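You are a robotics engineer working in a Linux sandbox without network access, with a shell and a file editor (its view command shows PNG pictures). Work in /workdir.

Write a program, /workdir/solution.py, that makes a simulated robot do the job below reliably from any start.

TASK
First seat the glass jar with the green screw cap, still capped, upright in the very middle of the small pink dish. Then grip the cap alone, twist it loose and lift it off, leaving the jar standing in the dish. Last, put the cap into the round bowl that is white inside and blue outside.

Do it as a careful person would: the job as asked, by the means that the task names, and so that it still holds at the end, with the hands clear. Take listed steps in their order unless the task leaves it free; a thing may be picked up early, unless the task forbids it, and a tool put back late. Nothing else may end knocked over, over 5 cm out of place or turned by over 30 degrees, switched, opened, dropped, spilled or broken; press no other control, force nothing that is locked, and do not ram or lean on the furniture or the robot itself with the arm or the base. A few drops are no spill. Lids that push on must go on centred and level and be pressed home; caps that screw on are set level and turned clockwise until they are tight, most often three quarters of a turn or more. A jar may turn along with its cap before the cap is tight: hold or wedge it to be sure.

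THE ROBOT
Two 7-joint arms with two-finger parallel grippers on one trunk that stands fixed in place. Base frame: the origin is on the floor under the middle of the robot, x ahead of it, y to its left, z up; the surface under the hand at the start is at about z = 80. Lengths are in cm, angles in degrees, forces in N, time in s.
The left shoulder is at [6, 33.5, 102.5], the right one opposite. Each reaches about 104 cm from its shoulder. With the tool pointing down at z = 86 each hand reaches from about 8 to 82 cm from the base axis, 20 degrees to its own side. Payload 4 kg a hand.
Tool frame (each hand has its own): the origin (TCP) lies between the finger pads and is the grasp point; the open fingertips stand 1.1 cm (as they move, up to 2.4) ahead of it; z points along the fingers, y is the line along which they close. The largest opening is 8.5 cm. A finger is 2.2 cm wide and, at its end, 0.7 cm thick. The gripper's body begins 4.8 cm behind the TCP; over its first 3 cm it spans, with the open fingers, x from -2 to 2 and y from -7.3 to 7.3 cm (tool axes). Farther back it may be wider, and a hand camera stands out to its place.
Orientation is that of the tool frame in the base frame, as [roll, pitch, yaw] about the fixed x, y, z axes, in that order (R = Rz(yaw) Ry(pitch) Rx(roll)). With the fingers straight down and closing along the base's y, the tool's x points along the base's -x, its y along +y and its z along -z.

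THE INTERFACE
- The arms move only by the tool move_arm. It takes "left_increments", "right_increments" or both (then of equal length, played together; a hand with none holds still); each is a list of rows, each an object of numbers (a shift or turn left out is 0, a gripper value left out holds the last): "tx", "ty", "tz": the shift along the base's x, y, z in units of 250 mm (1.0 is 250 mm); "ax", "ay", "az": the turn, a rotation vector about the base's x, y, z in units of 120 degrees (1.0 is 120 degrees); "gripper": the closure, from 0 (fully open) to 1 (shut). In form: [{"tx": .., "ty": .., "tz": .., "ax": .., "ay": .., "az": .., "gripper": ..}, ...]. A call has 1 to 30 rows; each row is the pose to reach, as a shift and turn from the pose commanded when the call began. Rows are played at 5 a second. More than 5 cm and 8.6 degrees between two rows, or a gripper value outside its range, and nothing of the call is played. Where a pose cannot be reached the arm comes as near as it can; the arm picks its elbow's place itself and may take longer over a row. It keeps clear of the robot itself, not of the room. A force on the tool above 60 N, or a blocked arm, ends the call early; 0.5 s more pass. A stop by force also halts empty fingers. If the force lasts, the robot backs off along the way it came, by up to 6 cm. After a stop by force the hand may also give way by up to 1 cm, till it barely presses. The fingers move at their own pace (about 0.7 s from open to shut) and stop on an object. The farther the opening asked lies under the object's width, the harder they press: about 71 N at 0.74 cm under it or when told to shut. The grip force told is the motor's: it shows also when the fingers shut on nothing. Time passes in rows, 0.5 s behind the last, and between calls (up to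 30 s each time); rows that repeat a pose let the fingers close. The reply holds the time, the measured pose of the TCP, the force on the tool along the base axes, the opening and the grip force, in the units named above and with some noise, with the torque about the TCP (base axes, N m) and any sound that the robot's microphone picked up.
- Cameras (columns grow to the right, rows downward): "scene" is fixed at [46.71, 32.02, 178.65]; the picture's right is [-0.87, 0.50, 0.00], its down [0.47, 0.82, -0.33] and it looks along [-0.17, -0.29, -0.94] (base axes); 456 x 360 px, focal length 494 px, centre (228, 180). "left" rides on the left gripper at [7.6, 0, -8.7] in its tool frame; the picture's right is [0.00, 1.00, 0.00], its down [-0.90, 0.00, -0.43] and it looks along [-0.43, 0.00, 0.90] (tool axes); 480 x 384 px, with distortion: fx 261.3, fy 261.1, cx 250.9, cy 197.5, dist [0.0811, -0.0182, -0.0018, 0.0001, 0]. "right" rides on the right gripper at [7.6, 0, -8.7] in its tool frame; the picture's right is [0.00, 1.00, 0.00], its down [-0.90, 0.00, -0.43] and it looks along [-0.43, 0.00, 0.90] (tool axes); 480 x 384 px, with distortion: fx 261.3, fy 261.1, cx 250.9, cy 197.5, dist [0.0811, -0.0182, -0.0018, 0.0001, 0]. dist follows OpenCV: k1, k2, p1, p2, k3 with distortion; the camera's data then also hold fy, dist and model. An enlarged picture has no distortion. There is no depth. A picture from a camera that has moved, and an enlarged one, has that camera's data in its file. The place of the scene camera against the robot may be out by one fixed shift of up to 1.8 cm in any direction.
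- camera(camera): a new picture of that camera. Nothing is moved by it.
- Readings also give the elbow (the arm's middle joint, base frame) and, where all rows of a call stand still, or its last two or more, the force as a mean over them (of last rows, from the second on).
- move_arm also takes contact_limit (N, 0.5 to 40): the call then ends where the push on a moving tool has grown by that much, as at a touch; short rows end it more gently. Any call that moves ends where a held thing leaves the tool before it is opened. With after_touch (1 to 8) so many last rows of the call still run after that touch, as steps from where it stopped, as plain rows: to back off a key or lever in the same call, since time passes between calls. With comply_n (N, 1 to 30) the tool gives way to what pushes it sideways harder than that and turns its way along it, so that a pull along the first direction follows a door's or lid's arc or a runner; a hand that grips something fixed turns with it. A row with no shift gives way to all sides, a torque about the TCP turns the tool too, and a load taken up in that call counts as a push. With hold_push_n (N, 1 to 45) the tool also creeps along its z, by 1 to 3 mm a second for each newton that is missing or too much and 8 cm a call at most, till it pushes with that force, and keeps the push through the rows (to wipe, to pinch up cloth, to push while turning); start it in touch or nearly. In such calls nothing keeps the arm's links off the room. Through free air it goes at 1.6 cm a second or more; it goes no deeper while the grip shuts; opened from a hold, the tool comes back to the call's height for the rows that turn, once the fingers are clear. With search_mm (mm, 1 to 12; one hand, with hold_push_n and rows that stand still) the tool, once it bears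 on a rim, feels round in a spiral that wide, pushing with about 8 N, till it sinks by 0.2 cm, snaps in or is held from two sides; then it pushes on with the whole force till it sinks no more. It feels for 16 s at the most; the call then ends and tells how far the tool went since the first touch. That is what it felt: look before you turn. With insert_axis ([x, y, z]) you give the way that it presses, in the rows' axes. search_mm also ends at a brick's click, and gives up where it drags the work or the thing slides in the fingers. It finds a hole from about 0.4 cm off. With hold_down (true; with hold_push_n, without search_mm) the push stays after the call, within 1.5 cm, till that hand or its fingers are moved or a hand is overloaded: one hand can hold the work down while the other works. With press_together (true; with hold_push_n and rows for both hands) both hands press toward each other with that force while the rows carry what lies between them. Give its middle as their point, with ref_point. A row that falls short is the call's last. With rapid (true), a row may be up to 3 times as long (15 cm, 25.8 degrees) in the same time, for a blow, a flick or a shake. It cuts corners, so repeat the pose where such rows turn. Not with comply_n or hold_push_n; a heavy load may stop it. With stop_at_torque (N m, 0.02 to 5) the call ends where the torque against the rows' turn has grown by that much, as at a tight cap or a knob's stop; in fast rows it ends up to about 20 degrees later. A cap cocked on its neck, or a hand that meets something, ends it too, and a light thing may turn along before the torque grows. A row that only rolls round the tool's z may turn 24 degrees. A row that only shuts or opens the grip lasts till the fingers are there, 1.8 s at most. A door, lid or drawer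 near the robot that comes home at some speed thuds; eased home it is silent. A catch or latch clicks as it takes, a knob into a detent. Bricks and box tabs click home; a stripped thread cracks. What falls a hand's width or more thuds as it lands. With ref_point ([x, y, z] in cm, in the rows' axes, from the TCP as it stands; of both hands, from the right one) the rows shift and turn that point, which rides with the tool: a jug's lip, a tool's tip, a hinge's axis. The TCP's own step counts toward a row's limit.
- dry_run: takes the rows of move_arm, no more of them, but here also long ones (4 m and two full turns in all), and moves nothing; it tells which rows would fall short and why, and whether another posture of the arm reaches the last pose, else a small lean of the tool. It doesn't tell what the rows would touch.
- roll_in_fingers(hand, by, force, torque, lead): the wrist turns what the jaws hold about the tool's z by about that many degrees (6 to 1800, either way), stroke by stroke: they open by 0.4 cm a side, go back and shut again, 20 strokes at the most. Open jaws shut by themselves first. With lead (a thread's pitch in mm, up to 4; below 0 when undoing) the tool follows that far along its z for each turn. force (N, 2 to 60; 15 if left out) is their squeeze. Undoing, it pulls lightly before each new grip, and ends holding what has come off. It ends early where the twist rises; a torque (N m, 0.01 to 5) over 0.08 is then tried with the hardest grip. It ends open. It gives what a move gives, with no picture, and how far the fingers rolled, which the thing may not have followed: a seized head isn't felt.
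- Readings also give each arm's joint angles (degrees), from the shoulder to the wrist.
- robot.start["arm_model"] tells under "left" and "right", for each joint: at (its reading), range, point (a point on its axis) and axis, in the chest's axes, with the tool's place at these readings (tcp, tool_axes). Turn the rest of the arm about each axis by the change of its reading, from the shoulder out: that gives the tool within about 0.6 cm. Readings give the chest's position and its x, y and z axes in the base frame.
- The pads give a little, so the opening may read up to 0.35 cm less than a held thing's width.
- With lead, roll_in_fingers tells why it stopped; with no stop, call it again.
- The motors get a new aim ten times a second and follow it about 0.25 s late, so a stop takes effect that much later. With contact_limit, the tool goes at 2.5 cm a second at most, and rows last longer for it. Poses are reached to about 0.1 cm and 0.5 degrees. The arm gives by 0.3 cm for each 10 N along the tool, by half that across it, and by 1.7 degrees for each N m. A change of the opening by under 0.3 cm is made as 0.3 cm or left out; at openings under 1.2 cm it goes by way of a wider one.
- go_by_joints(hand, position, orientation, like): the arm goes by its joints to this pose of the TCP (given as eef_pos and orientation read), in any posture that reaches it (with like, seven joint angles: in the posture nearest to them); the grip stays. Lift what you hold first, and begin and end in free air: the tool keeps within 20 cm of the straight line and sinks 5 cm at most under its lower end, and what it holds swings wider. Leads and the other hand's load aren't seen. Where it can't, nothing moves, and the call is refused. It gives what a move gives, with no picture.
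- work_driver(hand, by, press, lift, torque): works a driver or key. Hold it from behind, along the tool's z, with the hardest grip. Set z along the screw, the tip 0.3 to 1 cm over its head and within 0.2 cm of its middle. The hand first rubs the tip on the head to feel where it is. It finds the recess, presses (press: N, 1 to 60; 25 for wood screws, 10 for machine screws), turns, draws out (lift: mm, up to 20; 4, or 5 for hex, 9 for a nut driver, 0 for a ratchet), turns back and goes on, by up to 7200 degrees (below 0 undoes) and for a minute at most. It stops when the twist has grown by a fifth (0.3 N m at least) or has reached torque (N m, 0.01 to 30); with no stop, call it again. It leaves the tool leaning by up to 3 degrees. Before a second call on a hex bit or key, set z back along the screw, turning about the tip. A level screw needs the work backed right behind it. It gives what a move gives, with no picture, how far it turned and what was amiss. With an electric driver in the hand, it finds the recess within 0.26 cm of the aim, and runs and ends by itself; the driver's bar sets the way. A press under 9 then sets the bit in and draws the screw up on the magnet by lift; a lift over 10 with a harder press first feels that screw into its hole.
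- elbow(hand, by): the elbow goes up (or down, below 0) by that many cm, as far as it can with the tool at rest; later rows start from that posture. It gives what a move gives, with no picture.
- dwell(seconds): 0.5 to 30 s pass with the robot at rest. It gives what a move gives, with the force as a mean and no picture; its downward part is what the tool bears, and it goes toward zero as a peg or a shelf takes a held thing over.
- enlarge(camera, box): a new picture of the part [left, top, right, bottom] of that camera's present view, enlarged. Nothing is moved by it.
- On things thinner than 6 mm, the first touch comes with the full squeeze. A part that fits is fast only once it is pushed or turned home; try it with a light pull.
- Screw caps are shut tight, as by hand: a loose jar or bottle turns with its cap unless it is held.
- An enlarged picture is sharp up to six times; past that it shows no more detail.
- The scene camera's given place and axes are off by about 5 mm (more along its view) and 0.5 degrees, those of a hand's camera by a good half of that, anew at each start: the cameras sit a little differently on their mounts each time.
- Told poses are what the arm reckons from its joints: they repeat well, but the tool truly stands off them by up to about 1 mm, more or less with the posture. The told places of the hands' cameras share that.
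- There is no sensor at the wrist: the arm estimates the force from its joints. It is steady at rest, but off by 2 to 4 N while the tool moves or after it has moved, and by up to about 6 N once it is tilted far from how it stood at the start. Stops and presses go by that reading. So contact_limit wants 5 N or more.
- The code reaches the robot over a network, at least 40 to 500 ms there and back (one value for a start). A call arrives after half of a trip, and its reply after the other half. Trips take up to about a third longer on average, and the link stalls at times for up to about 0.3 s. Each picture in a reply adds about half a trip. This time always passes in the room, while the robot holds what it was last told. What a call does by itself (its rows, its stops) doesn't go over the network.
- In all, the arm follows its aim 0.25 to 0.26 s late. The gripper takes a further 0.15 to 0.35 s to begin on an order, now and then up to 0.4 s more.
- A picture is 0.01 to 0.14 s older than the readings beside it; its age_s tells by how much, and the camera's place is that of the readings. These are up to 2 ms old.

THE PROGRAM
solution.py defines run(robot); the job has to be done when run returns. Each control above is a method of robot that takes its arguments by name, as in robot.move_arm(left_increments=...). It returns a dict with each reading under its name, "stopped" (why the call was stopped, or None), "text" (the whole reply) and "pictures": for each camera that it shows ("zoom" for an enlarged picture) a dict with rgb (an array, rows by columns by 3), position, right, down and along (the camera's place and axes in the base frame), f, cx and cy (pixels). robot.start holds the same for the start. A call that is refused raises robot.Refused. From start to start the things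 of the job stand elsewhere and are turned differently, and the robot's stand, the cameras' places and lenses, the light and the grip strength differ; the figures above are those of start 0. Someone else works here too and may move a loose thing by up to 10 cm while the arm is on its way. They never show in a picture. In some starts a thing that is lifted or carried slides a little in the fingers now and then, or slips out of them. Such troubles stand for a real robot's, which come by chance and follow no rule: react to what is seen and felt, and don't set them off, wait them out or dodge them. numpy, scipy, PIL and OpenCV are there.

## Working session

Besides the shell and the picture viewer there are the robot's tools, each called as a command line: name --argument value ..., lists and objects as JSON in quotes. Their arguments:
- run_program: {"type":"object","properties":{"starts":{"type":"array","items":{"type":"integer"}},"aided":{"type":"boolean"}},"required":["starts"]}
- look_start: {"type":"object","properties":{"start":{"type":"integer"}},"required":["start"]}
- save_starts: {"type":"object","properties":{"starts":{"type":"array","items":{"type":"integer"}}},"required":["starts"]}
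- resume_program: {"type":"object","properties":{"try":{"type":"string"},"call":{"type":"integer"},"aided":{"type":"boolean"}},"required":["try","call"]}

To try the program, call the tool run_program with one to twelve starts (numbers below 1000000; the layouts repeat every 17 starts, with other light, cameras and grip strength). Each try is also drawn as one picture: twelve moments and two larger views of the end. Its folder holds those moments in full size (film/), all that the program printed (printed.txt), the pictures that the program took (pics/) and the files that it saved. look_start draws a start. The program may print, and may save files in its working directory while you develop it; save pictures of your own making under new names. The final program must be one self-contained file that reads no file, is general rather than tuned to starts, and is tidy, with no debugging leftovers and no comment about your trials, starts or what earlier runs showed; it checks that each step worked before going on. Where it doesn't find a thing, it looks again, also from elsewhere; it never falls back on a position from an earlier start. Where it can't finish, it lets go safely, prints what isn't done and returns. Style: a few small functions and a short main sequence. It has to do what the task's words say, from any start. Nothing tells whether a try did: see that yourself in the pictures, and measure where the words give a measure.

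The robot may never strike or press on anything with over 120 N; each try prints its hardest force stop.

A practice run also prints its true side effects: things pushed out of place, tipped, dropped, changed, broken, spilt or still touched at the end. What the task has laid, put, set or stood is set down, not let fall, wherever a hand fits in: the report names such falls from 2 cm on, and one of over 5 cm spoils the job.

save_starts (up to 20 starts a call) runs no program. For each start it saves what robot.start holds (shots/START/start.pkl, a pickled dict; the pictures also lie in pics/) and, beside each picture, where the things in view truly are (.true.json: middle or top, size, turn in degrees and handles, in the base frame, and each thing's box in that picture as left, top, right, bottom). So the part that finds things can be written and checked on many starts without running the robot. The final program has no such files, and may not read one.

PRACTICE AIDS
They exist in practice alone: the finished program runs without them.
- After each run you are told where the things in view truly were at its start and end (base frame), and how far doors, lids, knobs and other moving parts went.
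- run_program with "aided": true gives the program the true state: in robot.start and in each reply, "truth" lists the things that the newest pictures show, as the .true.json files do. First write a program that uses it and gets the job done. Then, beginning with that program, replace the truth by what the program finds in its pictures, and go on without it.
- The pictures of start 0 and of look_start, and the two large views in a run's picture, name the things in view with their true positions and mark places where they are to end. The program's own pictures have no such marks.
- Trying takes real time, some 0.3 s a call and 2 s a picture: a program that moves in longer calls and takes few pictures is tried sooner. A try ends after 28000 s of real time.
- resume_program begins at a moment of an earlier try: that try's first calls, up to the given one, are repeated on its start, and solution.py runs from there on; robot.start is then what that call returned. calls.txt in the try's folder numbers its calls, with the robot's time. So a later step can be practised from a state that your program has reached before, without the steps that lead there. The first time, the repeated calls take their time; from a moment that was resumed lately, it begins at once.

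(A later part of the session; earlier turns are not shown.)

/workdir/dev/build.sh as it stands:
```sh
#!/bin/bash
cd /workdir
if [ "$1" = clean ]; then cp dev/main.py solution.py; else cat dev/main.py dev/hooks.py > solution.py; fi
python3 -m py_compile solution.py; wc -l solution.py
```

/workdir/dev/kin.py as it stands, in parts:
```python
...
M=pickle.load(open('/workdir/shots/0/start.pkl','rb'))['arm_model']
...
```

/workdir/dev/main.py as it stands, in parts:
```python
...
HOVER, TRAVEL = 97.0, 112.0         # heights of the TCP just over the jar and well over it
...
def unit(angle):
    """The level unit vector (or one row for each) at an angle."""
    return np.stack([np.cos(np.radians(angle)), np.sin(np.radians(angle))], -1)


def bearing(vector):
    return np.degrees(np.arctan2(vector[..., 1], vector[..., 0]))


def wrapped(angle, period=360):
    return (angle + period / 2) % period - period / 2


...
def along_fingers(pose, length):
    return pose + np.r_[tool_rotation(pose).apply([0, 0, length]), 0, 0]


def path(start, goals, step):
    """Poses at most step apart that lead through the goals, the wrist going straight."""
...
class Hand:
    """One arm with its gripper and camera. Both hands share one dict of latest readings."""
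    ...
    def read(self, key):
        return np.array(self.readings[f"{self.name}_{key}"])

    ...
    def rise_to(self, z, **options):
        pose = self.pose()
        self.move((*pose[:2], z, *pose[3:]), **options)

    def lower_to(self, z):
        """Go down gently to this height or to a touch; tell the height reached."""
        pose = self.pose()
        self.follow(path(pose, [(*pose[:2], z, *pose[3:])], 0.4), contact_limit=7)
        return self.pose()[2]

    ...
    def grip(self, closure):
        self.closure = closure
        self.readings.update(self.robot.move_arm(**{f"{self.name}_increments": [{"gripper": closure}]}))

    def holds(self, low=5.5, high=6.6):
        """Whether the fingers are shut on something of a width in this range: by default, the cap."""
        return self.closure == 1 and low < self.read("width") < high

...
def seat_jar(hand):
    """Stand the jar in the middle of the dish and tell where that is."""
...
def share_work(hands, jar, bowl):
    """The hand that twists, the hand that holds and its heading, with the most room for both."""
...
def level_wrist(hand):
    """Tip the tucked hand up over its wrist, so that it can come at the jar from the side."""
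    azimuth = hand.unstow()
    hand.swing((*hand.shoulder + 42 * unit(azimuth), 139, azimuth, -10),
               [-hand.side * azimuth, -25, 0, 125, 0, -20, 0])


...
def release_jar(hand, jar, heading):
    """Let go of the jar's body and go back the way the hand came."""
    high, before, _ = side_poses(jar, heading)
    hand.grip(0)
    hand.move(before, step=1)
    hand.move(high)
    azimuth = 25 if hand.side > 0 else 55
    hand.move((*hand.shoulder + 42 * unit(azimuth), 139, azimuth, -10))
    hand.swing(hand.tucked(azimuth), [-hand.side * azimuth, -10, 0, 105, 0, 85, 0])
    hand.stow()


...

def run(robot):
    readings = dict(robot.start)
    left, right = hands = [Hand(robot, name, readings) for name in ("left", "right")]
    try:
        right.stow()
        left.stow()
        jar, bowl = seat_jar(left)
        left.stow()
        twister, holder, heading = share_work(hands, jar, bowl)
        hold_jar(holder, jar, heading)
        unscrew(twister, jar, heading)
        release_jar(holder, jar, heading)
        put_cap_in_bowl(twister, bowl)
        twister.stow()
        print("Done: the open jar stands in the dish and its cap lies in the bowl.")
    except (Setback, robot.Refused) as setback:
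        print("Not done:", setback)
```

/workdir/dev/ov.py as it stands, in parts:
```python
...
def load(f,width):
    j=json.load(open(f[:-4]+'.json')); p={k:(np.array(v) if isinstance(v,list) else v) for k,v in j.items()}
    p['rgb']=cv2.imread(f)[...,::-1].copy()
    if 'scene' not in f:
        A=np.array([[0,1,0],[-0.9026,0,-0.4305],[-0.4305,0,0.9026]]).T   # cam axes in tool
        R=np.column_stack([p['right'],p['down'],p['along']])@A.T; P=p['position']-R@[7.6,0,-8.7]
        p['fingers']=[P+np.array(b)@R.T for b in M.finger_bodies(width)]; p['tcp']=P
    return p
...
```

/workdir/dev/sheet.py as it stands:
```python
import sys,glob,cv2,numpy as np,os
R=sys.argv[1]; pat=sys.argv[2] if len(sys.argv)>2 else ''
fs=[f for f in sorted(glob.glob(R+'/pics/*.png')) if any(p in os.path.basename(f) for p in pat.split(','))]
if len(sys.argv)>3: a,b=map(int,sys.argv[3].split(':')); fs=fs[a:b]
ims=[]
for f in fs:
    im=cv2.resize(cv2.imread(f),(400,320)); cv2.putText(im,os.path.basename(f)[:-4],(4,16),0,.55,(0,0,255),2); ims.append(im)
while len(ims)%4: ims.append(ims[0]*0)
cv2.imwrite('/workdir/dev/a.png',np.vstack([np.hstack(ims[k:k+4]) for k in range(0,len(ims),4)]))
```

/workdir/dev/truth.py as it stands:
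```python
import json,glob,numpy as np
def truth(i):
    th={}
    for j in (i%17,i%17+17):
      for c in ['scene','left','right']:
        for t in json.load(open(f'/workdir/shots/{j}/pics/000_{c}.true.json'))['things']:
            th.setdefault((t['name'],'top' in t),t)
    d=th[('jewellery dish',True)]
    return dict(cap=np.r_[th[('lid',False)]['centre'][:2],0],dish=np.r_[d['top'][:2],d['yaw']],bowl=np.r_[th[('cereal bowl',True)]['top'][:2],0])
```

resume_program --try "013_start0" --call 40

```text
start 0: the program ran to its end; ended at 149 s after 22 calls; force stops 0; side effects: none; picture: runs/014_start0/film.png
truly, at the start (base frame, cm): mint jar middle [30.1, 22.6, 85.4], turned -1.0 degrees; jewellery dish top [60.3, 15.0, 80.3], turned 35.0 degrees; lid middle [30.1, 22.6, 90.4], turned -1.0 degrees; cereal bowl top [36.3, 5.8, 80.8], turned 25.0 degrees; cereal bowl middle [36.3, 5.8, 83.4], turned 25.0 degrees; calculator seven key middle [43.7, 43.1, 82.4], slid to -0.0 (shut 0.0, open 0.2); calculator four key middle [40.5, 43.1, 82.4], slid to -0.0 (shut 0.0, open 0.2); calculator eight key middle [43.7, 39.7, 82.4], slid to -0.0 (shut 0.0, open 0.2); calculator one key middle [37.3, 43.1, 82.4], slid to -0.0 (shut 0.0, open 0.2); calculator five key middle [40.5, 39.7, 82.4], slid to -0.0 (shut 0.0, open 0.2); cased card middle [54.0, 57.0, 80.3], turned -84.0 degrees; calculator two key middle [37.3, 39.7, 82.4], slid to -0.0 (shut 0.0, open 0.2); calculator clear key middle [34.1, 43.1, 82.4], slid to -0.0 (shut 0.0, open 0.2); calculator nine key middle [43.7, 36.3, 82.4], slid to -0.0 (shut 0.0, open 0.2); calculator middle [42.0, 38.0, 81.1], turned -90.0 degrees; cased card middle [37.0, 58.0, 80.3], turned -98.0 degrees
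truly, at the end (base frame, cm): mint jar middle [60.4, 15.0, 85.8], turned 28.0 degrees; jewellery dish top [60.3, 15.0, 80.3], turned 35.0 degrees; lid middle [60.4, 15.0, 90.8], turned 28.0 degrees; cereal bowl top [36.3, 5.8, 80.8], turned 25.0 degrees; calculator clear key middle [34.1, 43.1, 82.4], slid to -0.0 (shut 0.0, open 0.2); calculator zero key middle [34.1, 39.7, 82.4], slid to -0.0 (shut 0.0, open 0.2); calculator equals key middle [34.1, 36.3, 82.4], slid to -0.0 (shut 0.0, open 0.2); calculator one key middle [37.3, 43.1, 82.4], slid to -0.0 (shut 0.0, open 0.2); calculator two key middle [37.3, 39.7, 82.4], slid to -0.0 (shut 0.0, open 0.2); calculator plus key middle [34.1, 32.9, 82.4], slid to -0.0 (shut 0.0, open 0.2); calculator three key middle [37.3, 36.3, 82.4], slid to -0.0 (shut 0.0, open 0.2); calculator minus key middle [37.3, 32.9, 82.4], slid to -0.0 (shut 0.0, open 0.2); calculator four key middle [40.5, 43.1, 82.4], slid to -0.0 (shut 0.0, open 0.2); calculator five key middle [40.5, 39.7, 82.4], slid to -0.0 (shut 0.0, open 0.2); arcade game left button middle [38.5, -32.0, 88.2], slid to -0.0 (shut 0.0, open 0.3); calculator six key middle [40.5, 36.3, 82.4], slid to -0.0 (shut 0.0, open 0.2)
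truly, parts that move: calculator seven key slides from 0 (shut) to 2 (open) mm: -0 at the start, -0 to -0 on the way, -0 at the end; calculator four key slides from 0 (shut) to 2 (open) mm: -0 at the start, -0 to -0 on the way, -0 at the end; calculator eight key slides from 0 (shut) to 2 (open) mm: -0 at the start, -0 to -0 on the way, -0 at the end; calculator one key slides from 0 (shut) to 2 (open) mm: -0 at the start, -0 to -0 on the way, -0 at the end; calculator five key slides from 0 (shut) to 2 (open) mm: -0 at the start, -0 to -0 on the way, -0 at the end; calculator two key slides from 0 (shut) to 2 (open) mm: -0 at the start, -0 to -0 on the way, -0 at the end; calculator clear key slides from 0 (shut) to 2 (open) mm: -0 at the start, -0 to -0 on the way, -0 at the end; calculator nine key slides from 0 (shut) to 2 (open) mm: -0 at the start, -0 to -0 on the way, -0 at the end
55 42 134 0 ok 82.2 [ 57.  -29.1   1.9 128.6  -2.4  -9.4   3.1]
   back 88.4 [ 54.3 -16.1   0.4  98.7   0.   97.3   1.2]
55 42 137 -6 it found no way there; nothing moved [ 54.1 -16.    0.5  98.7   0.   97.3   0.9]
55 46 134 0 ok 96.7 [ 56.6 -22.3   1.7 126.   -0.9 -13.9   1.3]
   back 103.0 [ 54.7 -16.    0.6  98.7   0.2  97.4   0.9]
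55 50 124 10 ok 110.5 [ 65.5 -12.7   9.6 129.3  -4.  -16.8   5.6]
   back 117.0 [ 53.8 -15.9   0.1  98.6  -0.1  97.4   1.2]
45 42 139 -10 it found no way there; nothing moved [ 49.9 -16.1   4.   98.7   1.2  97.3  -0.8]
55 42 139 -10 it found no way there; nothing moved [ 53.3 -15.9  -0.5  98.6   0.1  97.4   1.4]
55 50 128 0 ok 127.8 [ 65.7 -12.3   9.6 131.8  -2.7 -29.5   4.3]
   back 135.0 [ 54.  -16.2   0.   98.8   0.2  97.2   1.3]
55 52 120 15 ok 142.4 [ 69.8  -7.8  13.7 128.5  -6.9 -16.    8. ]
   back 148.9 [ 54.  -15.9   0.1  98.6   0.   97.4   1.2]
```

```bash
cd /workdir; python3 - <<'E'
s=open('dev/main.py').read()
s=s.replace('42 * unit(azimuth), 139, azimuth, -10)','48 * unit(azimuth), 132, azimuth, 0)')
s=s.replace('[-hand.side * azimuth, -25, 0, 125, 0, -20, 0]','[-hand.side * azimuth, -18, 0, 128, 0, -20, 0]').replace('[-hand.side * azimuth, -10, 0, 105, 0, 85, 0]','[-hand.side * azimuth, -16, 0, 99, 0, 97, 0]')
s=s.replace('''def run(robot):''','''def let_go(hand):
    """Set down what the hand holds, open it and raise it."""
    if hand.holds():
        hand.lower_to(82.3)
    hand.grip(0)
    hand.rise_to(HOVER + 8)


def persist(step, hand, *args):
    """Do a step; after a setback, let go safely and begin it anew."""
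    for tries_left in reversed(range(5)):
        try:
            return step(hand, *args)
        except Setback as setback:
            print("Setback:", setback)
            let_go(hand)
            if not tries_left:
                raise


def run(robot):''')
s=s.replace('jar, bowl = seat_jar(left)','jar, bowl = persist(seat_jar, left)')
open('dev/main.py','w').write(s)
E
dev/build.sh
```

```text
601 solution.py
```

run_program --starts '[0,1]' --aided true

```text
start 0: the program ran to its end; ended at 195 s after 92 calls; force stops 0; side effects: none; picture: runs/015_start0/film.png
truly, at the start (base frame, cm): mint jar middle [30.1, 22.6, 85.4], turned -1.0 degrees; jewellery dish top [60.3, 15.0, 80.3], turned 35.0 degrees; lid middle [30.1, 22.6, 90.4], turned -1.0 degrees; cereal bowl top [36.3, 5.8, 80.8], turned 25.0 degrees; cereal bowl middle [36.3, 5.8, 83.4], turned 25.0 degrees; calculator seven key middle [43.7, 43.1, 82.4], slid to -0.0 (shut 0.0, open 0.2); calculator four key middle [40.5, 43.1, 82.4], slid to -0.0 (shut 0.0, open 0.2); calculator eight key middle [43.7, 39.7, 82.4], slid to -0.0 (shut 0.0, open 0.2); calculator one key middle [37.3, 43.1, 82.4], slid to -0.0 (shut 0.0, open 0.2); calculator five key middle [40.5, 39.7, 82.4], slid to -0.0 (shut 0.0, open 0.2); cased card middle [54.0, 57.0, 80.3], turned -84.0 degrees; calculator two key middle [37.3, 39.7, 82.4], slid to -0.0 (shut 0.0, open 0.2); calculator clear key middle [34.1, 43.1, 82.4], slid to -0.0 (shut 0.0, open 0.2); calculator nine key middle [43.7, 36.3, 82.4], slid to -0.0 (shut 0.0, open 0.2); calculator middle [42.0, 38.0, 81.1], turned -90.0 degrees; cased card middle [37.0, 58.0, 80.3], turned -98.0 degrees
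truly, at the end (base frame, cm): mint jar middle [60.2, 15.1, 85.8], turned 30.0 degrees; lid middle [36.3, 5.8, 81.5], turned -145.0 degrees; cereal bowl top [36.3, 5.8, 80.8], turned 25.0 degrees; arcade game right button middle [38.5, -36.5, 88.2], slid to -0.0 (shut 0.0, open 0.3); arcade game left button middle [38.5, -32.0, 88.2], slid to -0.0 (shut 0.0, open 0.3); arcade game start button middle [38.5, -44.0, 88.2], slid to -0.0 (shut 0.0, open 0.3); arcade game middle [47.5, -42.0, 101.3], turned -90.0 degrees; arcade game fire button middle [38.5, -51.5, 88.2], slid to -0.0 (shut 0.0, open 0.3); calculator zero key middle [34.1, 39.7, 82.4], slid to -0.0 (shut 0.0, open 0.2); calculator equals key middle [34.1, 36.3, 82.4], slid to -0.0 (shut 0.0, open 0.2); arcade game switch middle [32.0, -52.0, 83.7], turned to -0.0 degrees (shut 0.0, open 50.0); calculator plus key middle [34.1, 32.9, 82.4], slid to -0.0 (shut 0.0, open 0.2); calculator three key middle [37.3, 36.3, 82.4], slid to -0.0 (shut 0.0, open 0.2); calculator minus key middle [37.3, 32.9, 82.4], slid to -0.0 (shut 0.0, open 0.2); calculator six key middle [40.5, 36.3, 82.4], slid to -0.0 (shut 0.0, open 0.2); calculator times key middle [40.5, 32.9, 82.4], slid to -0.0 (shut 0.0, open 0.2)
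truly, parts that move: calculator seven key slides from 0 (shut) to 2 (open) mm: -0 at the start, -0 to -0 on the way, -0 at the end; calculator four key slides from 0 (shut) to 2 (open) mm: -0 at the start, -0 to -0 on the way, -0 at the end; calculator eight key slides from 0 (shut) to 2 (open) mm: -0 at the start, -0 to -0 on the way, -0 at the end; calculator one key slides from 0 (shut) to 2 (open) mm: -0 at the start, -0 to -0 on the way, -0 at the end; calculator five key slides from 0 (shut) to 2 (open) mm: -0 at the start, -0 to -0 on the way, -0 at the end; calculator two key slides from 0 (shut) to 2 (open) mm: -0 at the start, -0 to -0 on the way, -0 at the end; calculator clear key slides from 0 (shut) to 2 (open) mm: -0 at the start, -0 to -0 on the way, -0 at the end; calculator nine key slides from 0 (shut) to 2 (open) mm: -0 at the start, -0 to -0 on the way, -0 at the end
Done: the open jar stands in the dish and its cap lies in the bowl.

start 1: the program ran to its end; ended at 183 s after 90 calls; force stops 0; side effects: none; picture: runs/015_start1/film.png
truly, at the start (base frame, cm): mint jar middle [34.4, 5.2, 85.4], turned 2.0 degrees; jewellery dish top [53.0, 4.7, 80.3], turned 82.0 degrees; lid middle [34.4, 5.2, 90.4], turned 2.0 degrees; cereal bowl top [49.7, -13.5, 80.8], turned -149.0 degrees; arcade game left button middle [38.5, -32.0, 88.2], slid to -0.0 (shut 0.0, open 0.3); cereal bowl middle [49.7, -13.5, 83.4], turned -149.0 degrees; arcade game middle [47.5, -42.0, 101.3], turned -90.0 degrees; arcade game right button middle [38.5, -36.5, 88.2], slid to -0.0 (shut 0.0, open 0.3); calculator divide key middle [43.7, 32.9, 82.4], slid to -0.0 (shut 0.0, open 0.2); calculator times key middle [40.5, 32.9, 82.4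], slid to -0.0 (shut 0.0, open 0.2); calculator nine key middle [43.7, 36.3, 82.4], slid to -0.0 (shut 0.0, open 0.2); calculator six key middle [40.5, 36.3, 82.4], slid to -0.0 (shut 0.0, open 0.2); calculator minus key middle [37.3, 32.9, 82.4], slid to -0.0 (shut 0.0, open 0.2); calculator eight key middle [43.7, 39.7, 82.4], slid to -0.0 (shut 0.0, open 0.2); calculator three key middle [37.3, 36.3, 82.4], slid to -0.0 (shut 0.0, open 0.2); calculator plus key middle [34.1, 32.9, 82.4], slid to -0.0 (shut 0.0, open 0.2)
truly, at the end (base frame, cm): mint jar middle [52.8, 4.7, 85.8], turned 78.0 degrees; lid middle [49.6, -13.1, 81.5], turned 15.0 degrees; cereal bowl top [49.7, -13.3, 80.8], turned -149.0 degrees; arcade game right button middle [38.5, -36.5, 88.2], slid to -0.0 (shut 0.0, open 0.3); arcade game left button middle [38.5, -32.0, 88.2], slid to -0.0 (shut 0.0, open 0.3); arcade game start button middle [38.5, -44.0, 88.2], slid to -0.0 (shut 0.0, open 0.3); arcade game middle [47.5, -42.0, 101.3], turned -90.0 degrees; arcade game fire button middle [38.5, -51.5, 88.2], slid to -0.0 (shut 0.0, open 0.3); calculator clear key middle [34.1, 43.1, 82.4], slid to -0.0 (shut 0.0, open 0.2); calculator zero key middle [34.1, 39.7, 82.4], slid to -0.0 (shut 0.0, open 0.2); calculator equals key middle [34.1, 36.3, 82.4], slid to -0.0 (shut 0.0, open 0.2); arcade game switch middle [32.0, -52.0, 83.7], turned to -0.0 degrees (shut 0.0, open 50.0); calculator one key middle [37.3, 43.1, 82.4], slid to -0.0 (shut 0.0, open 0.2); calculator two key middle [37.3, 39.7, 82.4], slid to -0.0 (shut 0.0, open 0.2); calculator plus key middle [34.1, 32.9, 82.4], slid to -0.0 (shut 0.0, open 0.2); calculator three key middle [37.3, 36.3, 82.4], slid to -0.0 (shut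 0.0, open 0.2)
truly, parts that move: arcade game left button slides from 0 (shut) to 3 (open) mm: -0 at the start, -0 to -0 on the way, -0 at the end; arcade game right button slides from 0 (shut) to 3 (open) mm: -0 at the start, -0 to -0 on the way, -0 at the end; calculator divide key slides from 0 (shut) to 2 (open) mm: -0 at the start, -0 to -0 on the way, -0 at the end; calculator times key slides from 0 (shut) to 2 (open) mm: -0 at the start, -0 to -0 on the way, -0 at the end; calculator nine key slides from 0 (shut) to 2 (open) mm: -0 at the start, -0 to -0 on the way, -0 at the end; calculator six key slides from 0 (shut) to 2 (open) mm: -0 at the start, -0 to -0 on the way, -0 at the end; calculator minus key slides from 0 (shut) to 2 (open) mm: -0 at the start, -0 to -0 on the way, -0 at the end; calculator eight key slides from 0 (shut) to 2 (open) mm: -0 at the start, -0 to -0 on the way, -0 at the end
Done: the open jar stands in the dish and its cap lies in the bowl.
```

```bash
cd /workdir; sed -n '/^HOLD_JAR/,$p' runs/015_start0/log.txt | sed 's/ | dish.*//; s/ move / /' | cut -c1-190; echo; sed -n '/^PUT_CAP/,$p' runs/015_start1/log.txt | cut -c1-190; grep -c SETBACK runs/015_start1/log.txt
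```

```text
HOLD_JAR right [60.24 14.96] 46
  #40 r 15 t 74.2 [17.46, -17.06, 115.99] [179.7, 0.2, 55.2] F [-0.2, -1.3, 0.5] Tz -0.16 w 8.51 q [40, -16, -9, 98, -2, 98, 6] e [-3, -41, 143]  
  #41 go_b r 0 t 81.0 [33.53, 5.83, 131.98] [-134.9, -89.7, 9.8] F [2.6, 1.4, 2.9] Tz 0.11 w 8.51 q [54, -18, 0, 127, 3, -19, -3] e [-1, -44, 142]  
  #42 r 10 t 83.8 [54.7, 9.14, 102.65] [179.1, -70.2, 47.0] F [1.2, 1.9, 2.4] Tz -0.05 w 8.51 q [48, 27, 16, 122, 21, -41, -18] e [19, -19, 140]  
  #43 r 7 t 86.0 [54.68, 9.24, 88.76] [-179.5, -70.1, 45.7] F [2.0, 1.7, 1.6] Tz -0.04 w 8.51 q [48, 49, 16, 124, 14, -65, -15] e [28, -10, 130]  
  #44 cam right TRUE jar [60.2, 15.0, 85.8] y29.0 t0 | lid [60.2, 15.0, 90.8] y29.0 t0
     find cap 91.5 -> [60.25 15.03 91.5   0.  ]
  #45 r 9 t 90.0 [59.89, 14.66, 85.99] [-179.5, -70.0, 45.6] F [1.7, 1.2, 3.2] Tz 0.06 w 8.51 q [48, 55, 15, 110, 12, -56, -16] e [29, -7, 126]  
  #46 r 1 t 92.0 [59.91, 14.62, 86.0] [-179.6, -70.0, 45.4] F [1.5, 1.9, 2.8] Tz -0.02 w 6.95 q [49, 55, 15, 110, 12, -56, -16] e [29, -7, 126]  
UNSCREW left [60.24 14.96] 46
  #47 l 1 t 92.8 [24.13, 42.0, 116.0] [-180.0, -0.1, 25.0] F [0.0, 1.7, 0.4] Tz 0.08 w 8.51 q [34, -23, 34, 99, 13, 100, -25] e [-7, 42, 141]  
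  #48 l 20 t 97.4 [35.97, 27.75, 113.23] [-179.8, 0.3, -84.8] F [-0.7, 0.7, -0.6] Tz 0.13 w 8.51 q [70, -5, 55, 94, 4, 89, 70] e [6, 36, 144]  
  #49 l 15 t 101.1 [60.28, 15.0, 102.94] [179.7, -0.2, -133.7] F [-0.7, 1.1, 0.3] Tz 0.17 w 8.51 q [39, 43, 49, 56, -31, 93, 134] e [29, 15, 133]  
  #50 l 1 t 102.3 [60.22, 14.96, 102.95] [179.8, -0.2, -133.7] F [-1.2, 0.6, -1.3] Tz 0.14 w 7.63 q [39, 43, 49, 56, -31, 92, 134] e [29, 15, 133]  
  #51 l 12 t 107.3 [60.25, 15.01, 92.08] [-179.9, -0.1, -134.2] F [0.7, 0.2, -0.5] Tz 0.21 w 7.63 q [41, 47, 48, 71, -34, 76, 139] e [30, 13, 131]  
  #52 l 4 t 108.7 [60.24, 14.97, 92.1] [-179.8, -0.1, -170.4] F [0.4, -0.6, -2.0] Tz -0.17 w 7.63 q [36, 44, 37, 70, -26, 73, 170] e [30, 16, 132]  
  #53 l 1 t 110.7 [60.25, 15.03, 92.15] [-179.9, -0.1, -170.3] F [0.4, -0.3, 0.7] Tz -0.13 w 6.07 q [36, 44, 37, 70, -26, 74, 170] e [30, 16, 132]  
  #54 l 16 t 114.5 [60.25, 15.07, 92.23] [179.9, 0.0, -98.0] F [-1.4, 3.3, 2.7] Tz -0.13 w 6.07 q [43, 48, 52, 71, -37, 78, 105] e [30, 12, 130]  
  #55 l 3 t 115.7 [60.29, 15.02, 92.41] [179.9, 0.1, -98.1] F [-0.3, 2.7, -5.7] Tz -0.26 w 6.07 q [43, 48, 52, 70, -37, 78, 105] e [30, 12, 130]  
  #56 l 2 t 116.8 [60.25, 15.0, 92.22] [180.0, 0.0, -98.1] F [-0.4, 0.9, -1.0] Tz -0.06 w 6.07 q [43, 48, 52, 71, -37, 78, 105] e [30, 12, 130]  
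  #57 l 1 t 118.0 [60.25, 15.0, 92.11] [180.0, 0.0, -98.1] F [0.3, -1.0, 0.3] Tz -0.06 w 7.63 q [43, 48, 52, 71, -37, 78, 105] e [30, 12, 130]  
  #58 l 5 t 119.8 [60.34, 15.01, 92.12] [180.0, -0.1, -170.0] F [-0.3, 0.3, -1.3] Tz -0.07 w 7.63 q [16, 42, -4, 69, 3, 70, 150] e [33, 26, 134]  
  #59 l 1 t 121.7 [60.31, 15.02, 92.14] [179.7, 0.0, -169.9] F [1.3, 2.0, -0.6] Tz 0.03 w 6.12 q [16, 42, -4, 69, 3, 70, 150] e [33, 26, 134]  
  #60 l 9 t 124.2 [60.24, 15.04, 92.25] [179.7, 0.0, -97.8] F [-0.9, 3.7, 2.2] Tz -0.14 w 6.12 q [25, 42, 13, 69, -9, 70, 86] e [32, 22, 134]  
  #61 l 3 t 125.4 [60.24, 15.06, 92.39] [179.8, 0.1, -97.8] F [1.0, 2.4, -6.9] Tz 0.01 w 6.12 q [25, 41, 13, 69, -9, 71, 86] e [32, 22, 134]  
  #62 l 2 t 126.4 [60.28, 15.03, 92.23] [179.8, -0.1, -97.9] F [0.6, 2.0, -2.5] Tz -0.07 w 6.12 q [25, 42, 13, 69, -9, 70, 86] e [32, 22, 134]  
  #63 l 1 t 127.7 [60.25, 14.98, 92.18] [-179.8, -0.2, -97.9] F [0.0, 0.5, -1.0] Tz 0.11 w 7.68 q [25, 41, 13, 70, -9, 70, 86] e [32, 22, 134]  
  #64 l 5 t 129.3 [60.28, 15.07, 92.19] [-179.6, 0.0, -170.1] F [-0.2, 1.1, 0.7] Tz 0.12 w 7.68 q [-2, 48, -44, 68, 32, 75, 131] e [37, 35, 131]  
  #65 l 1 t 131.2 [60.24, 15.02, 92.21] [179.9, 0.2, -170.0] F [1.1, 3.5, 0.1] Tz 0.12 w 6.12 q [-2, 48, -44, 68, 32, 75, 130] e [37, 35, 131]  
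  #66 l 9 t 133.7 [60.2, 15.03, 92.27] [180.0, 0.2, -97.7] F [-2.4, 3.0, 2.6] Tz -0.04 w 6.12 q [5, 44, -27, 68, 19, 72, 66] e [35, 31, 133]  
  #67 l 3 t 134.9 [60.24, 15.09, 92.44] [180.0, 0.2, -97.8] F [-0.1, 3.1, -4.9] Tz -0.13 w 6.12 q [5, 44, -27, 68, 19, 72, 66] e [35, 31, 133]  
  #68 l 2 t 136.0 [60.24, 15.03, 92.29] [180.0, 0.2, -97.8] F [-2.5, 2.3, -0.1] Tz -0.11 w 6.12 q [5, 44, -27, 68, 19, 72, 66] e [35, 31, 133]  
  #69 l 1 t 137.4 [60.25, 14.92, 92.24] [180.0, 0.2, -97.8] F [0.1, 0.2, -1.1] Tz 0.06 w 7.68 q [5, 44, -27, 68, 19, 72, 66] e [35, 31, 133]  
  #70 l 5 t 139.1 [60.27, 15.05, 92.3] [-179.8, 0.1, -170.3] F [0.6, -2.1, -0.2] Tz -0.02 w 7.68 q [-8, 55, -61, 68, 46, 81, 123] e [39, 38, 127]  
  #71 l 1 t 141.0 [60.25, 15.05, 92.25] [179.8, 0.1, -170.1] F [2.9, 1.8, -0.3] Tz 0.04 w 6.05 q [-8, 54, -61, 68, 46, 82, 122] e [40, 38, 127]  
  #72 l 9 t 143.5 [60.23, 15.05, 92.32] [-180.0, 0.0, -97.9] F [0.6, 2.1, -1.0] Tz 0.21 w 6.05 q [-3, 49, -46, 68, 34, 76, 57] e [37, 35, 130]  
  #73 l 3 t 144.7 [60.22, 15.01, 92.86] [-180.0, -0.1, -98.1] F [-0.3, 0.0, -2.2] Tz 0.0 w 6.05 q [-3, 49, -46, 68, 34, 77, 58] e [37, 35, 131]  
  #74 l 8 t 147.0 [60.23, 14.96, 95.89] [-180.0, -0.1, -98.1] F [0.4, 0.8, -0.4] Tz -0.09 w 6.05 q [-2, 47, -47, 64, 33, 81, 59] e [36, 35, 131]  
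RELEASE_JAR right [60.24 14.96] 46
  #75 r 1 t 148.2 [59.87, 14.65, 86.0] [-180.0, -70.0, 45.8] F [1.9, 0.6, 4.0] Tz 0.05 w 8.51 q [49, 55, 15, 110, 11, -56, -16] e [29, -7, 126]  
  #76 r 9 t 150.6 [54.68, 9.21, 88.74] [-180.0, -70.0, 45.8] F [1.6, 1.3, 4.7] Tz 0.01 w 8.51 q [48, 49, 16, 125, 13, -65, -14] e [28, -10, 130]  
  #77 r 4 t 152.8 [54.74, 9.23, 102.63] [-179.9, -70.0, 46.2] F [1.4, -0.5, 3.6] Tz 0.07 w 8.51 q [48, 27, 16, 122, 22, -41, -19] e [19, -19, 140]  
  #78 r 10 t 155.5 [33.47, 5.81, 131.99] [159.0, -89.7, 75.8] F [2.1, 2.4, 2.7] Tz -0.03 w 8.51 q [55, -18, 1, 127, 0, -19, 0] e [-1, -44, 142]  
  #79 go_b r 0 t 162.9 [17.44, -17.09, 116.03] [179.8, -0.2, 55.0] F [0.1, -1.4, -0.5] Tz -0.26 w 8.51 q [55, -16, 0, 99, 0, 97, 1] e [0, -43, 143]  
  #80 r 16 t 166.7 [25.59, -37.7, 115.99] [-179.5, 0.3, -11.8] F [0.5, -1.0, 1.1] Tz -0.24 w 8.51 q [30, -19, 27, 99, 8, 98, -15] e [-5, -40, 142]  
PUT_CAP_IN_BOWL left [36.18  6.02 86.8  -0.  ]
  #81 l 20 t 171.4 [42.39, 8.33, 95.95] [-180.0, 0.2, -173.2] F [-0.2, 1.2, -1.9] Tz -0.09 w 6.05 q [-7, 40, -70, 94, 39, 74, 103] e [32, 37, 135]  
  #82 l 7 t 173.4 [36.18, 6.02, 95.98] [-179.9, -0.4, 159.7] F [0.7, -0.8, -1.0] Tz -0.1 w 6.05 q [-5, 41, -78, 100, 41, 75, 118] e [33, 36, 135]  
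  #83 cam left TRUE jar [60.2, 15.1, 85.8] y30.0 t0 | lid [36.1, 6.0, 94.8] y-145.0 t1 | bowl [36.3, 5.8, 83.4] y25.0 t0
     find bowl 86.8 -> [36.27  5.83 86.8  -0.  ]
  #84 l 4 t 175.1 [36.23, 5.81, 89.77] [-179.9, 0.0, 159.8] F [0.9, 0.9, -0.4] Tz 0.11 w 6.05 q [-2, 45, -73, 106, 47, 67, 113] e [35, 35, 133]  
  #85 l 17 t 179.1 [36.3, 5.83, 83.18] [-179.8, 0.0, 159.8] F [-0.1, -0.5, 0.1] Tz 0.05 w 6.05 q [2, 50, -66, 110, 55, 59, 108] e [38, 33, 130]  
  #86 l 1 t 180.4 [36.31, 5.83, 83.24] [179.7, 0.2, 159.7] F [0.1, 0.3, 2.2] Tz 0.02 w 6.8 q [2, 50, -66, 110, 55, 59, 107] e [38, 33, 130]  
  #87 l 7 t 182.4 [36.33, 5.86, 96.06] [-179.8, 0.1, 160.2] F [1.5, -0.7, -0.5] Tz -0.02 w 6.84 q [-5, 41, -78, 100, 41, 75, 117] e [33, 36, 135]  
  #88 l 1 t 183.7 [36.32, 5.85, 96.03] [-179.8, 0.1, 160.2] F [1.7, -0.4, -0.6] Tz -0.04 w 8.51 q [-5, 41, -78, 100, 41, 75, 117] e [33, 36, 135]  
  #89 cam left TRUE jar [60.2, 15.1, 85.8] y30.0 t0 | lid [36.3, 5.8, 81.5] y-145.0 t0 | bowl [36.3, 5.8, 83.4] y25.0 t0
     find cap 82.5 -> [36.19  5.92 82.5   0.  ]
  #90 l 20 t 188.5 [24.62, 19.48, 113.45] [-179.8, -0.1, -115.6] F [-0.8, 0.7, -0.7] Tz 0.06 w 8.51 q [-69, 21, -129, 99, 16, 94, 55] e [10, 47, 142]  
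  #91 l 20 t 193.2 [24.17, 37.41, 115.45] [179.5, 0.4, -2.9] F [0.0, 0.0, 0.1] Tz 0.11 w 8.51 q [-120, 26, -139, 99, 17, 101, -16] e [-5, 48, 140]  
  #92 l 5 t 194.8 [24.16, 41.99, 116.05] [179.9, 0.0, 24.9] F [-0.3, -0.5, 0.0] Tz 0.09 w 8.51 q [-130, 25, -136, 97, 18, 101, -30] e [-7, 45, 141]  

PUT_CAP_IN_BOWL right [ 50.9  -13.28  86.8   -0.  ]
  #79 move r 8 t 163.1 [50.86, -13.33, 95.99] [179.7, -0.1, 159.9] F [0.0, -0.5, 1.8] Tz -0.07 w 6.12 q [44, 30, 32, 86, -17, 68, 151] e [22, -19, 139]  
  #80 cam right TRUE jar [52.8, 4.7, 85.8] y78.0 t0 | lid [50.8, -13.4, 94.8] y16.0 t0 | bowl [49.7, -13.5, 83.4] y-149.0 t0 | dish [52.8, 4.7, 80.9] y83.0 t0
     find bowl 86.8 -> [ 49.43 -12.93  86.8    0.  ]
  #81 move r 1 t 164.0 [49.43, -12.86, 96.08] [-179.8, 0.2, 159.9] F [-1.7, -0.2, 1.9] Tz -0.04 w 6.12 q [46, 29, 32, 88, -16, 68, 149] e [21, -19, 139]  
  #82 cam right TRUE jar [52.8, 4.7, 85.8] y78.0 t0 | lid [49.4, -12.9, 94.9] y16.0 t0 | bowl [49.7, -13.5, 83.4] y-149.0 t0 | dish [52.8, 4.7, 80.9] y83.0 t0
     find bowl 86.8 -> [ 49.5  -12.88  86.8    0.  ]
  #83 move r 4 t 165.4 [49.54, -12.9, 89.77] [-179.8, -0.2, 160.2] F [0.3, 0.9, 0.1] Tz -0.1 w 6.12 q [44, 34, 30, 93, -19, 59, 152] e [23, -17, 137]  
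  #84 move r 17 t 169.7 [49.58, -12.91, 83.53] [179.8, -0.2, 160.2] F [-0.1, -0.6, 1.9] Tz 0.02 w 6.12 q [42, 39, 28, 98, -23, 50, 156] e [26, -16, 135] stopped in row 17 (right hand): the f
  #85 move r 1 t 170.8 [49.58, -12.91, 83.54] [179.8, -0.2, 160.3] F [0.4, 0.0, 0.9] Tz -0.04 w 6.88 q [42, 39, 28, 98, -23, 50, 156] e [26, -16, 135]  
  #86 move r 7 t 172.8 [49.53, -12.89, 95.96] [179.8, -0.2, 160.3] F [0.2, 0.2, 1.4] Tz -0.03 w 6.88 q [44, 29, 31, 88, -16, 68, 150] e [21, -19, 139]  
  #87 move r 1 t 174.1 [49.53, -12.94, 95.97] [-179.9, 0.0, 160.2] F [0.4, -0.9, 1.6] Tz -0.11 w 8.52 q [45, 29, 31, 88, -16, 68, 150] e [21, -19, 139]  
  #88 cam right TRUE jar [52.8, 4.7, 85.8] y78.0 t0 | lid [49.6, -13.1, 81.5] y15.0 t0 | bowl [49.7, -13.3, 83.4] y-149.0 t0 | dish [52.8, 4.7, 80.9] y83.0 t0
     find cap 82.5 -> [ 49.57 -12.5   82.5    0.  ]
  #89 move r 20 t 178.8 [25.21, -22.82, 113.53] [179.8, -0.2, 91.4] F [0.1, 1.8, 1.6] Tz -0.06 w 8.52 q [56, -15, 20, 102, 5, 92, 54] e [0, -42, 143]  
  #90 move r 18 t 182.9 [25.53, -37.68, 116.09] [-179.7, 0.1, -12.5] F [-1.6, 0.6, 0.2] Tz 0.1 w 8.52 q [25, -18, 24, 99, 7, 98, -13] e [-6, -39, 143]  
0
```

View /workdir/runs/015_start0/film.png

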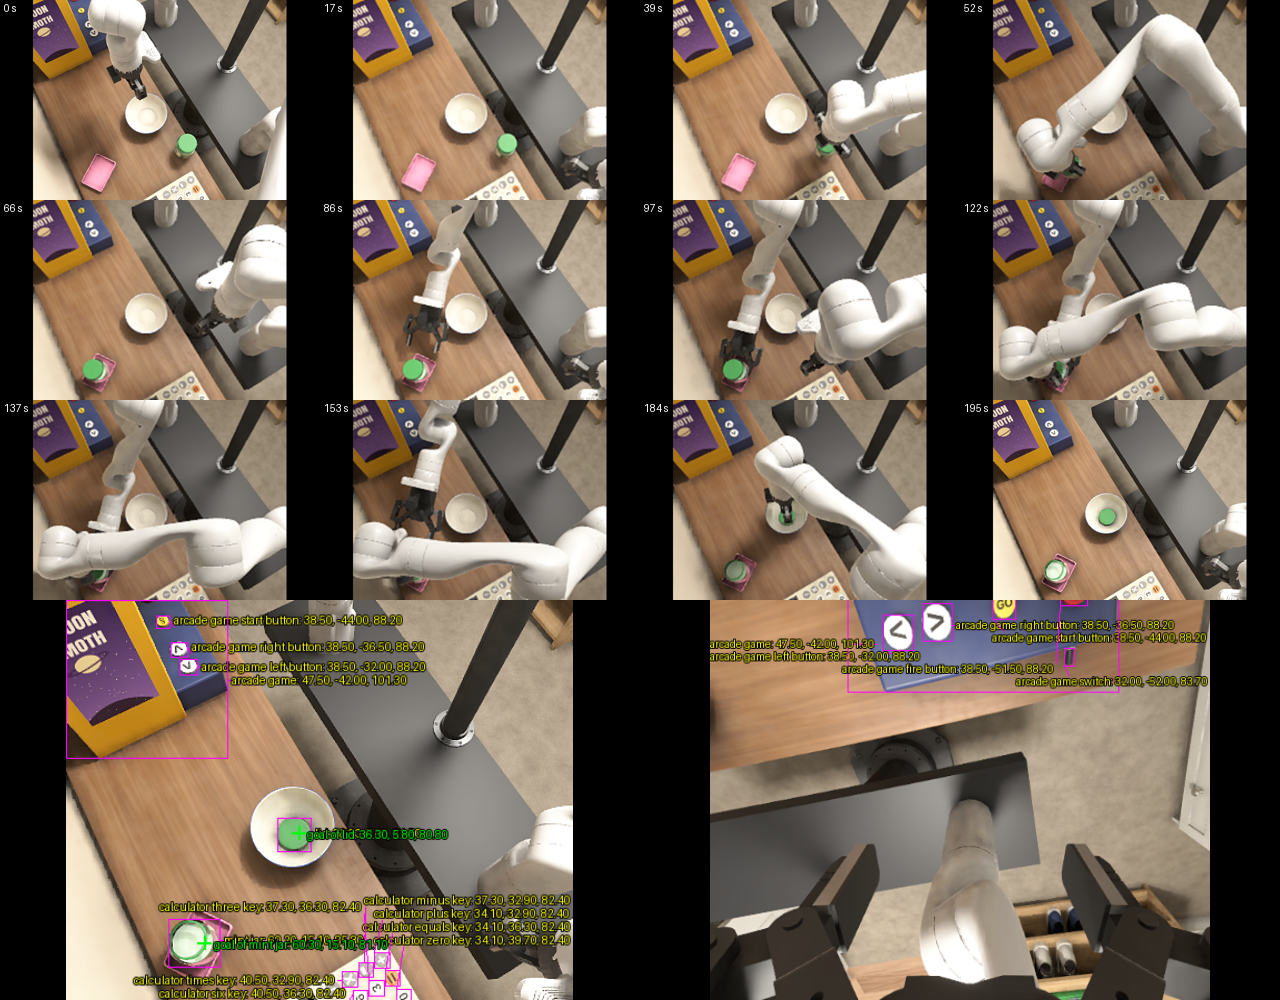

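```bash
cd /workdir; cat > dev/clear.py <<'E'
import sys,json; sys.path.insert(0,'/workdir/dev')
import numpy as np, main as M
from kin import fk,ik
from truth import truth
np.set_printoptions(precision=1,suppress=True,linewidth=200)
def cab(i):
    for j in (i,i+17):
        for c in ['scene','left','right']:
            for t in json.load(open(f'/workdir/shots/{j}/pics/000_{c}.true.json'))['things']:
                if t['name']=='arcade game left button': return t['centre'][1]+4.5
                if t['name']=='arcade game' and 'centre' in t: return t['centre'][1]+14.5
def dist(P,y0):
    d=np.c_[np.maximum(38.5-P[:,0],0),np.maximum(P[:,1]-y0,0),np.maximum(P[:,2]-122.5,0)]
    return np.linalg.norm(d,axis=1).min()
def arm(h,pos,hd,dip,sw):
    S=np.array([6,33.5 if h=='left' else -33.5,102.5]); W=M.along_fingers(np.r_[pos,hd,dip],-31)[:3]
    a,b=42.08,31.43; D=np.linalg.norm(W-S); u=(W-S)/D; x=(a*a-b*b+D*D)/(2*D); r=np.sqrt(max(a*a-x*x,0))
    up=np.array([0,0,1.])-u[2]*u; up/=np.linalg.norm(up); sd=np.cross(u,up)
    E=S+x*u+r*(np.cos(np.radians(sw))*up+np.sin(np.radians(sw))*sd)
    return np.vstack([np.linspace(S,E,30),np.linspace(E,W,30),np.linspace(W,W+(pos-W)*0.6,10)]),D
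if __name__=='__main__':
  hands=[M.Hand(None,n,{}) for n in ('left','right')]
  for i in range(17):
    T=truth(i); y0=cab(i); t,h,hd=M.share_work(hands,T['dish'][:2],T['bowl']); b=T['bowl'][:2]
    rad=M.bearing(b-t.shoulder); head=rad+np.clip(M.wrapped(160-rad),-165,165)
    s=''
    for dip in (90,100,110):
        s+=' | dip %d: '%dip+' '.join('%.0f'%(dist(arm(t.name,np.r_[b,83.3],head,dip,sw)[0],y0)-4.6) for sw in (-25,0,25))+' D %.0f'%arm(t.name,np.r_[b,96],head,dip,0)[1]
    print(i,t.name[0],'panel',y0,'bowl',b,s)
E
python3 dev/clear.py
```

```text
Traceback (most recent call last):
  File "/workdir/dev/clear.py", line 28, in <module>
    s+=' | dip %d: '%dip+' '.join('%.0f'%(dist(arm(t.name,np.r_[b,83.3],head,dip,sw)[0],y0)-4.6) for sw in (-25,0,25))+' D %.0f'%arm(t.name,np.r_[b,96],head,dip,0)[1]
                         ~~~~~~~~^^^^^^^^^^^^^^^^^^^^^^^^^^^^^^^^^^^^^^^^^^^^^^^^^^^^^^^^^^^^^^^^^^^^^^^^^^^^^^^^^^^^^
  File "/workdir/dev/clear.py", line 28, in <genexpr>
    s+=' | dip %d: '%dip+' '.join('%.0f'%(dist(arm(t.name,np.r_[b,83.3],head,dip,sw)[0],y0)-4.6) for sw in (-25,0,25))+' D %.0f'%arm(t.name,np.r_[b,96],head,dip,0)[1]
                                          ~~~~^^^^^^^^^^^^^^^^^^^^^^^^^^^^^^^^^^^^^^^^^^^^^
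  File "/workdir/dev/clear.py", line 13, in dist
    d=np.c_[np.maximum(38.5-P[:,0],0),np.maximum(P[:,1]-y0,0),np.maximum(P[:,2]-122.5,0)]
                                                 ~~~~~~^~~
TypeError: unsupported operand type(s) for -: 'float' and 'NoneType'
```

```bash
cd /workdir; python3 - <<'E'
s=open('dev/clear.py').read()
s=s.replace("return t['centre'][1]+14.5\n","return t['centre'][1]+14.5\n    return -32.49\n")
open('dev/clear.py','w').write(s)
E
python3 dev/clear.py; python3 dev/sheet.py runs/015_start1 right
```

```text
0 l panel -32.49 bowl [36.3  5.8]  | dip 90: 34 34 34 D 48 | dip 100: 35 35 35 D 43 | dip 110: 36 36 36 D 39
1 r panel -27.5 bowl [ 49.7 -13.5]  | dip 90: 9 5 -1 D 54 | dip 100: 10 7 1 D 50 | dip 110: 11 9 3 D 47
2 l panel -27.5 bowl [ 60.6 -12.2]  | dip 90: 11 11 11 D 75 | dip 100: 11 11 11 D 70 | dip 110: 12 12 12 D 65
3 r panel -32.49 bowl [ 50.4 -10. ]  | dip 90: 17 12 4 D 56 | dip 100: 19 14 6 D 53 | dip 110: 19 16 8 D 49
4 l panel -32.5 bowl [ 36.7 -17.8]  | dip 90: 10 10 10 D 65 | dip 100: 11 11 11 D 61 | dip 110: 13 13 13 D 57
5 l panel -22.5 bowl [36.7 -7.9]  | dip 90: 10 10 10 D 57 | dip 100: 11 11 11 D 53 | dip 110: 12 12 12 D 49
6 l panel -22.5 bowl [53.3 -8.2]  | dip 90: 10 10 10 D 68 | dip 100: 10 10 10 D 63 | dip 110: 11 11 11 D 58
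7 r panel -27.5 bowl [ 45.6 -11. ]  | dip 90: 12 7 1 D 52 | dip 100: 13 10 3 D 49 | dip 110: 13 13 6 D 46
8 r panel -27.5 bowl [ 48.9 -14.2]  | dip 90: 9 5 -1 D 53 | dip 100: 9 7 1 D 50 | dip 110: 10 9 3 D 46
9 l panel -27.5 bowl [ 45.4 -15.4]  | dip 90: 7 7 7 D 67 | dip 100: 8 8 8 D 63 | dip 110: 9 9 9 D 59
10 r panel -27.5 bowl [ 57.4 -15.3]  | dip 90: 8 3 -2 D 60 | dip 100: 8 5 -1 D 56 | dip 110: 9 6 -0 D 52
11 r panel -27.5 bowl [34.4  1.8]  | dip 90: 24 19 10 D 52 | dip 100: 26 21 12 D 50 | dip 110: 27 23 13 D 49
12 l panel -22.5 bowl [45.  -0.8]  | dip 90: 17 17 17 D 57 | dip 100: 18 18 18 D 53 | dip 110: 19 19 19 D 48
13 r panel -27.5 bowl [48.7 -6.8]  | dip 90: 15 9 3 D 56 | dip 100: 17 12 4 D 53 | dip 110: 18 14 6 D 50
14 r panel -32.5 bowl [ 61.5 -14.5]  | dip 90: 13 6 -0 D 64 | dip 100: 14 9 2 D 60 | dip 110: 15 11 3 D 56
15 l panel -27.5 bowl [ 41.9 -16.7]  | dip 90: 6 6 6 D 66 | dip 100: 7 7 7 D 62 | dip 110: 8 8 8 D 58
16 r panel -27.5 bowl [59.3 -7.5]  | dip 90: 12 6 -0 D 64 | dip 100: 15 9 2 D 61 | dip 110: 17 11 3 D 57
```

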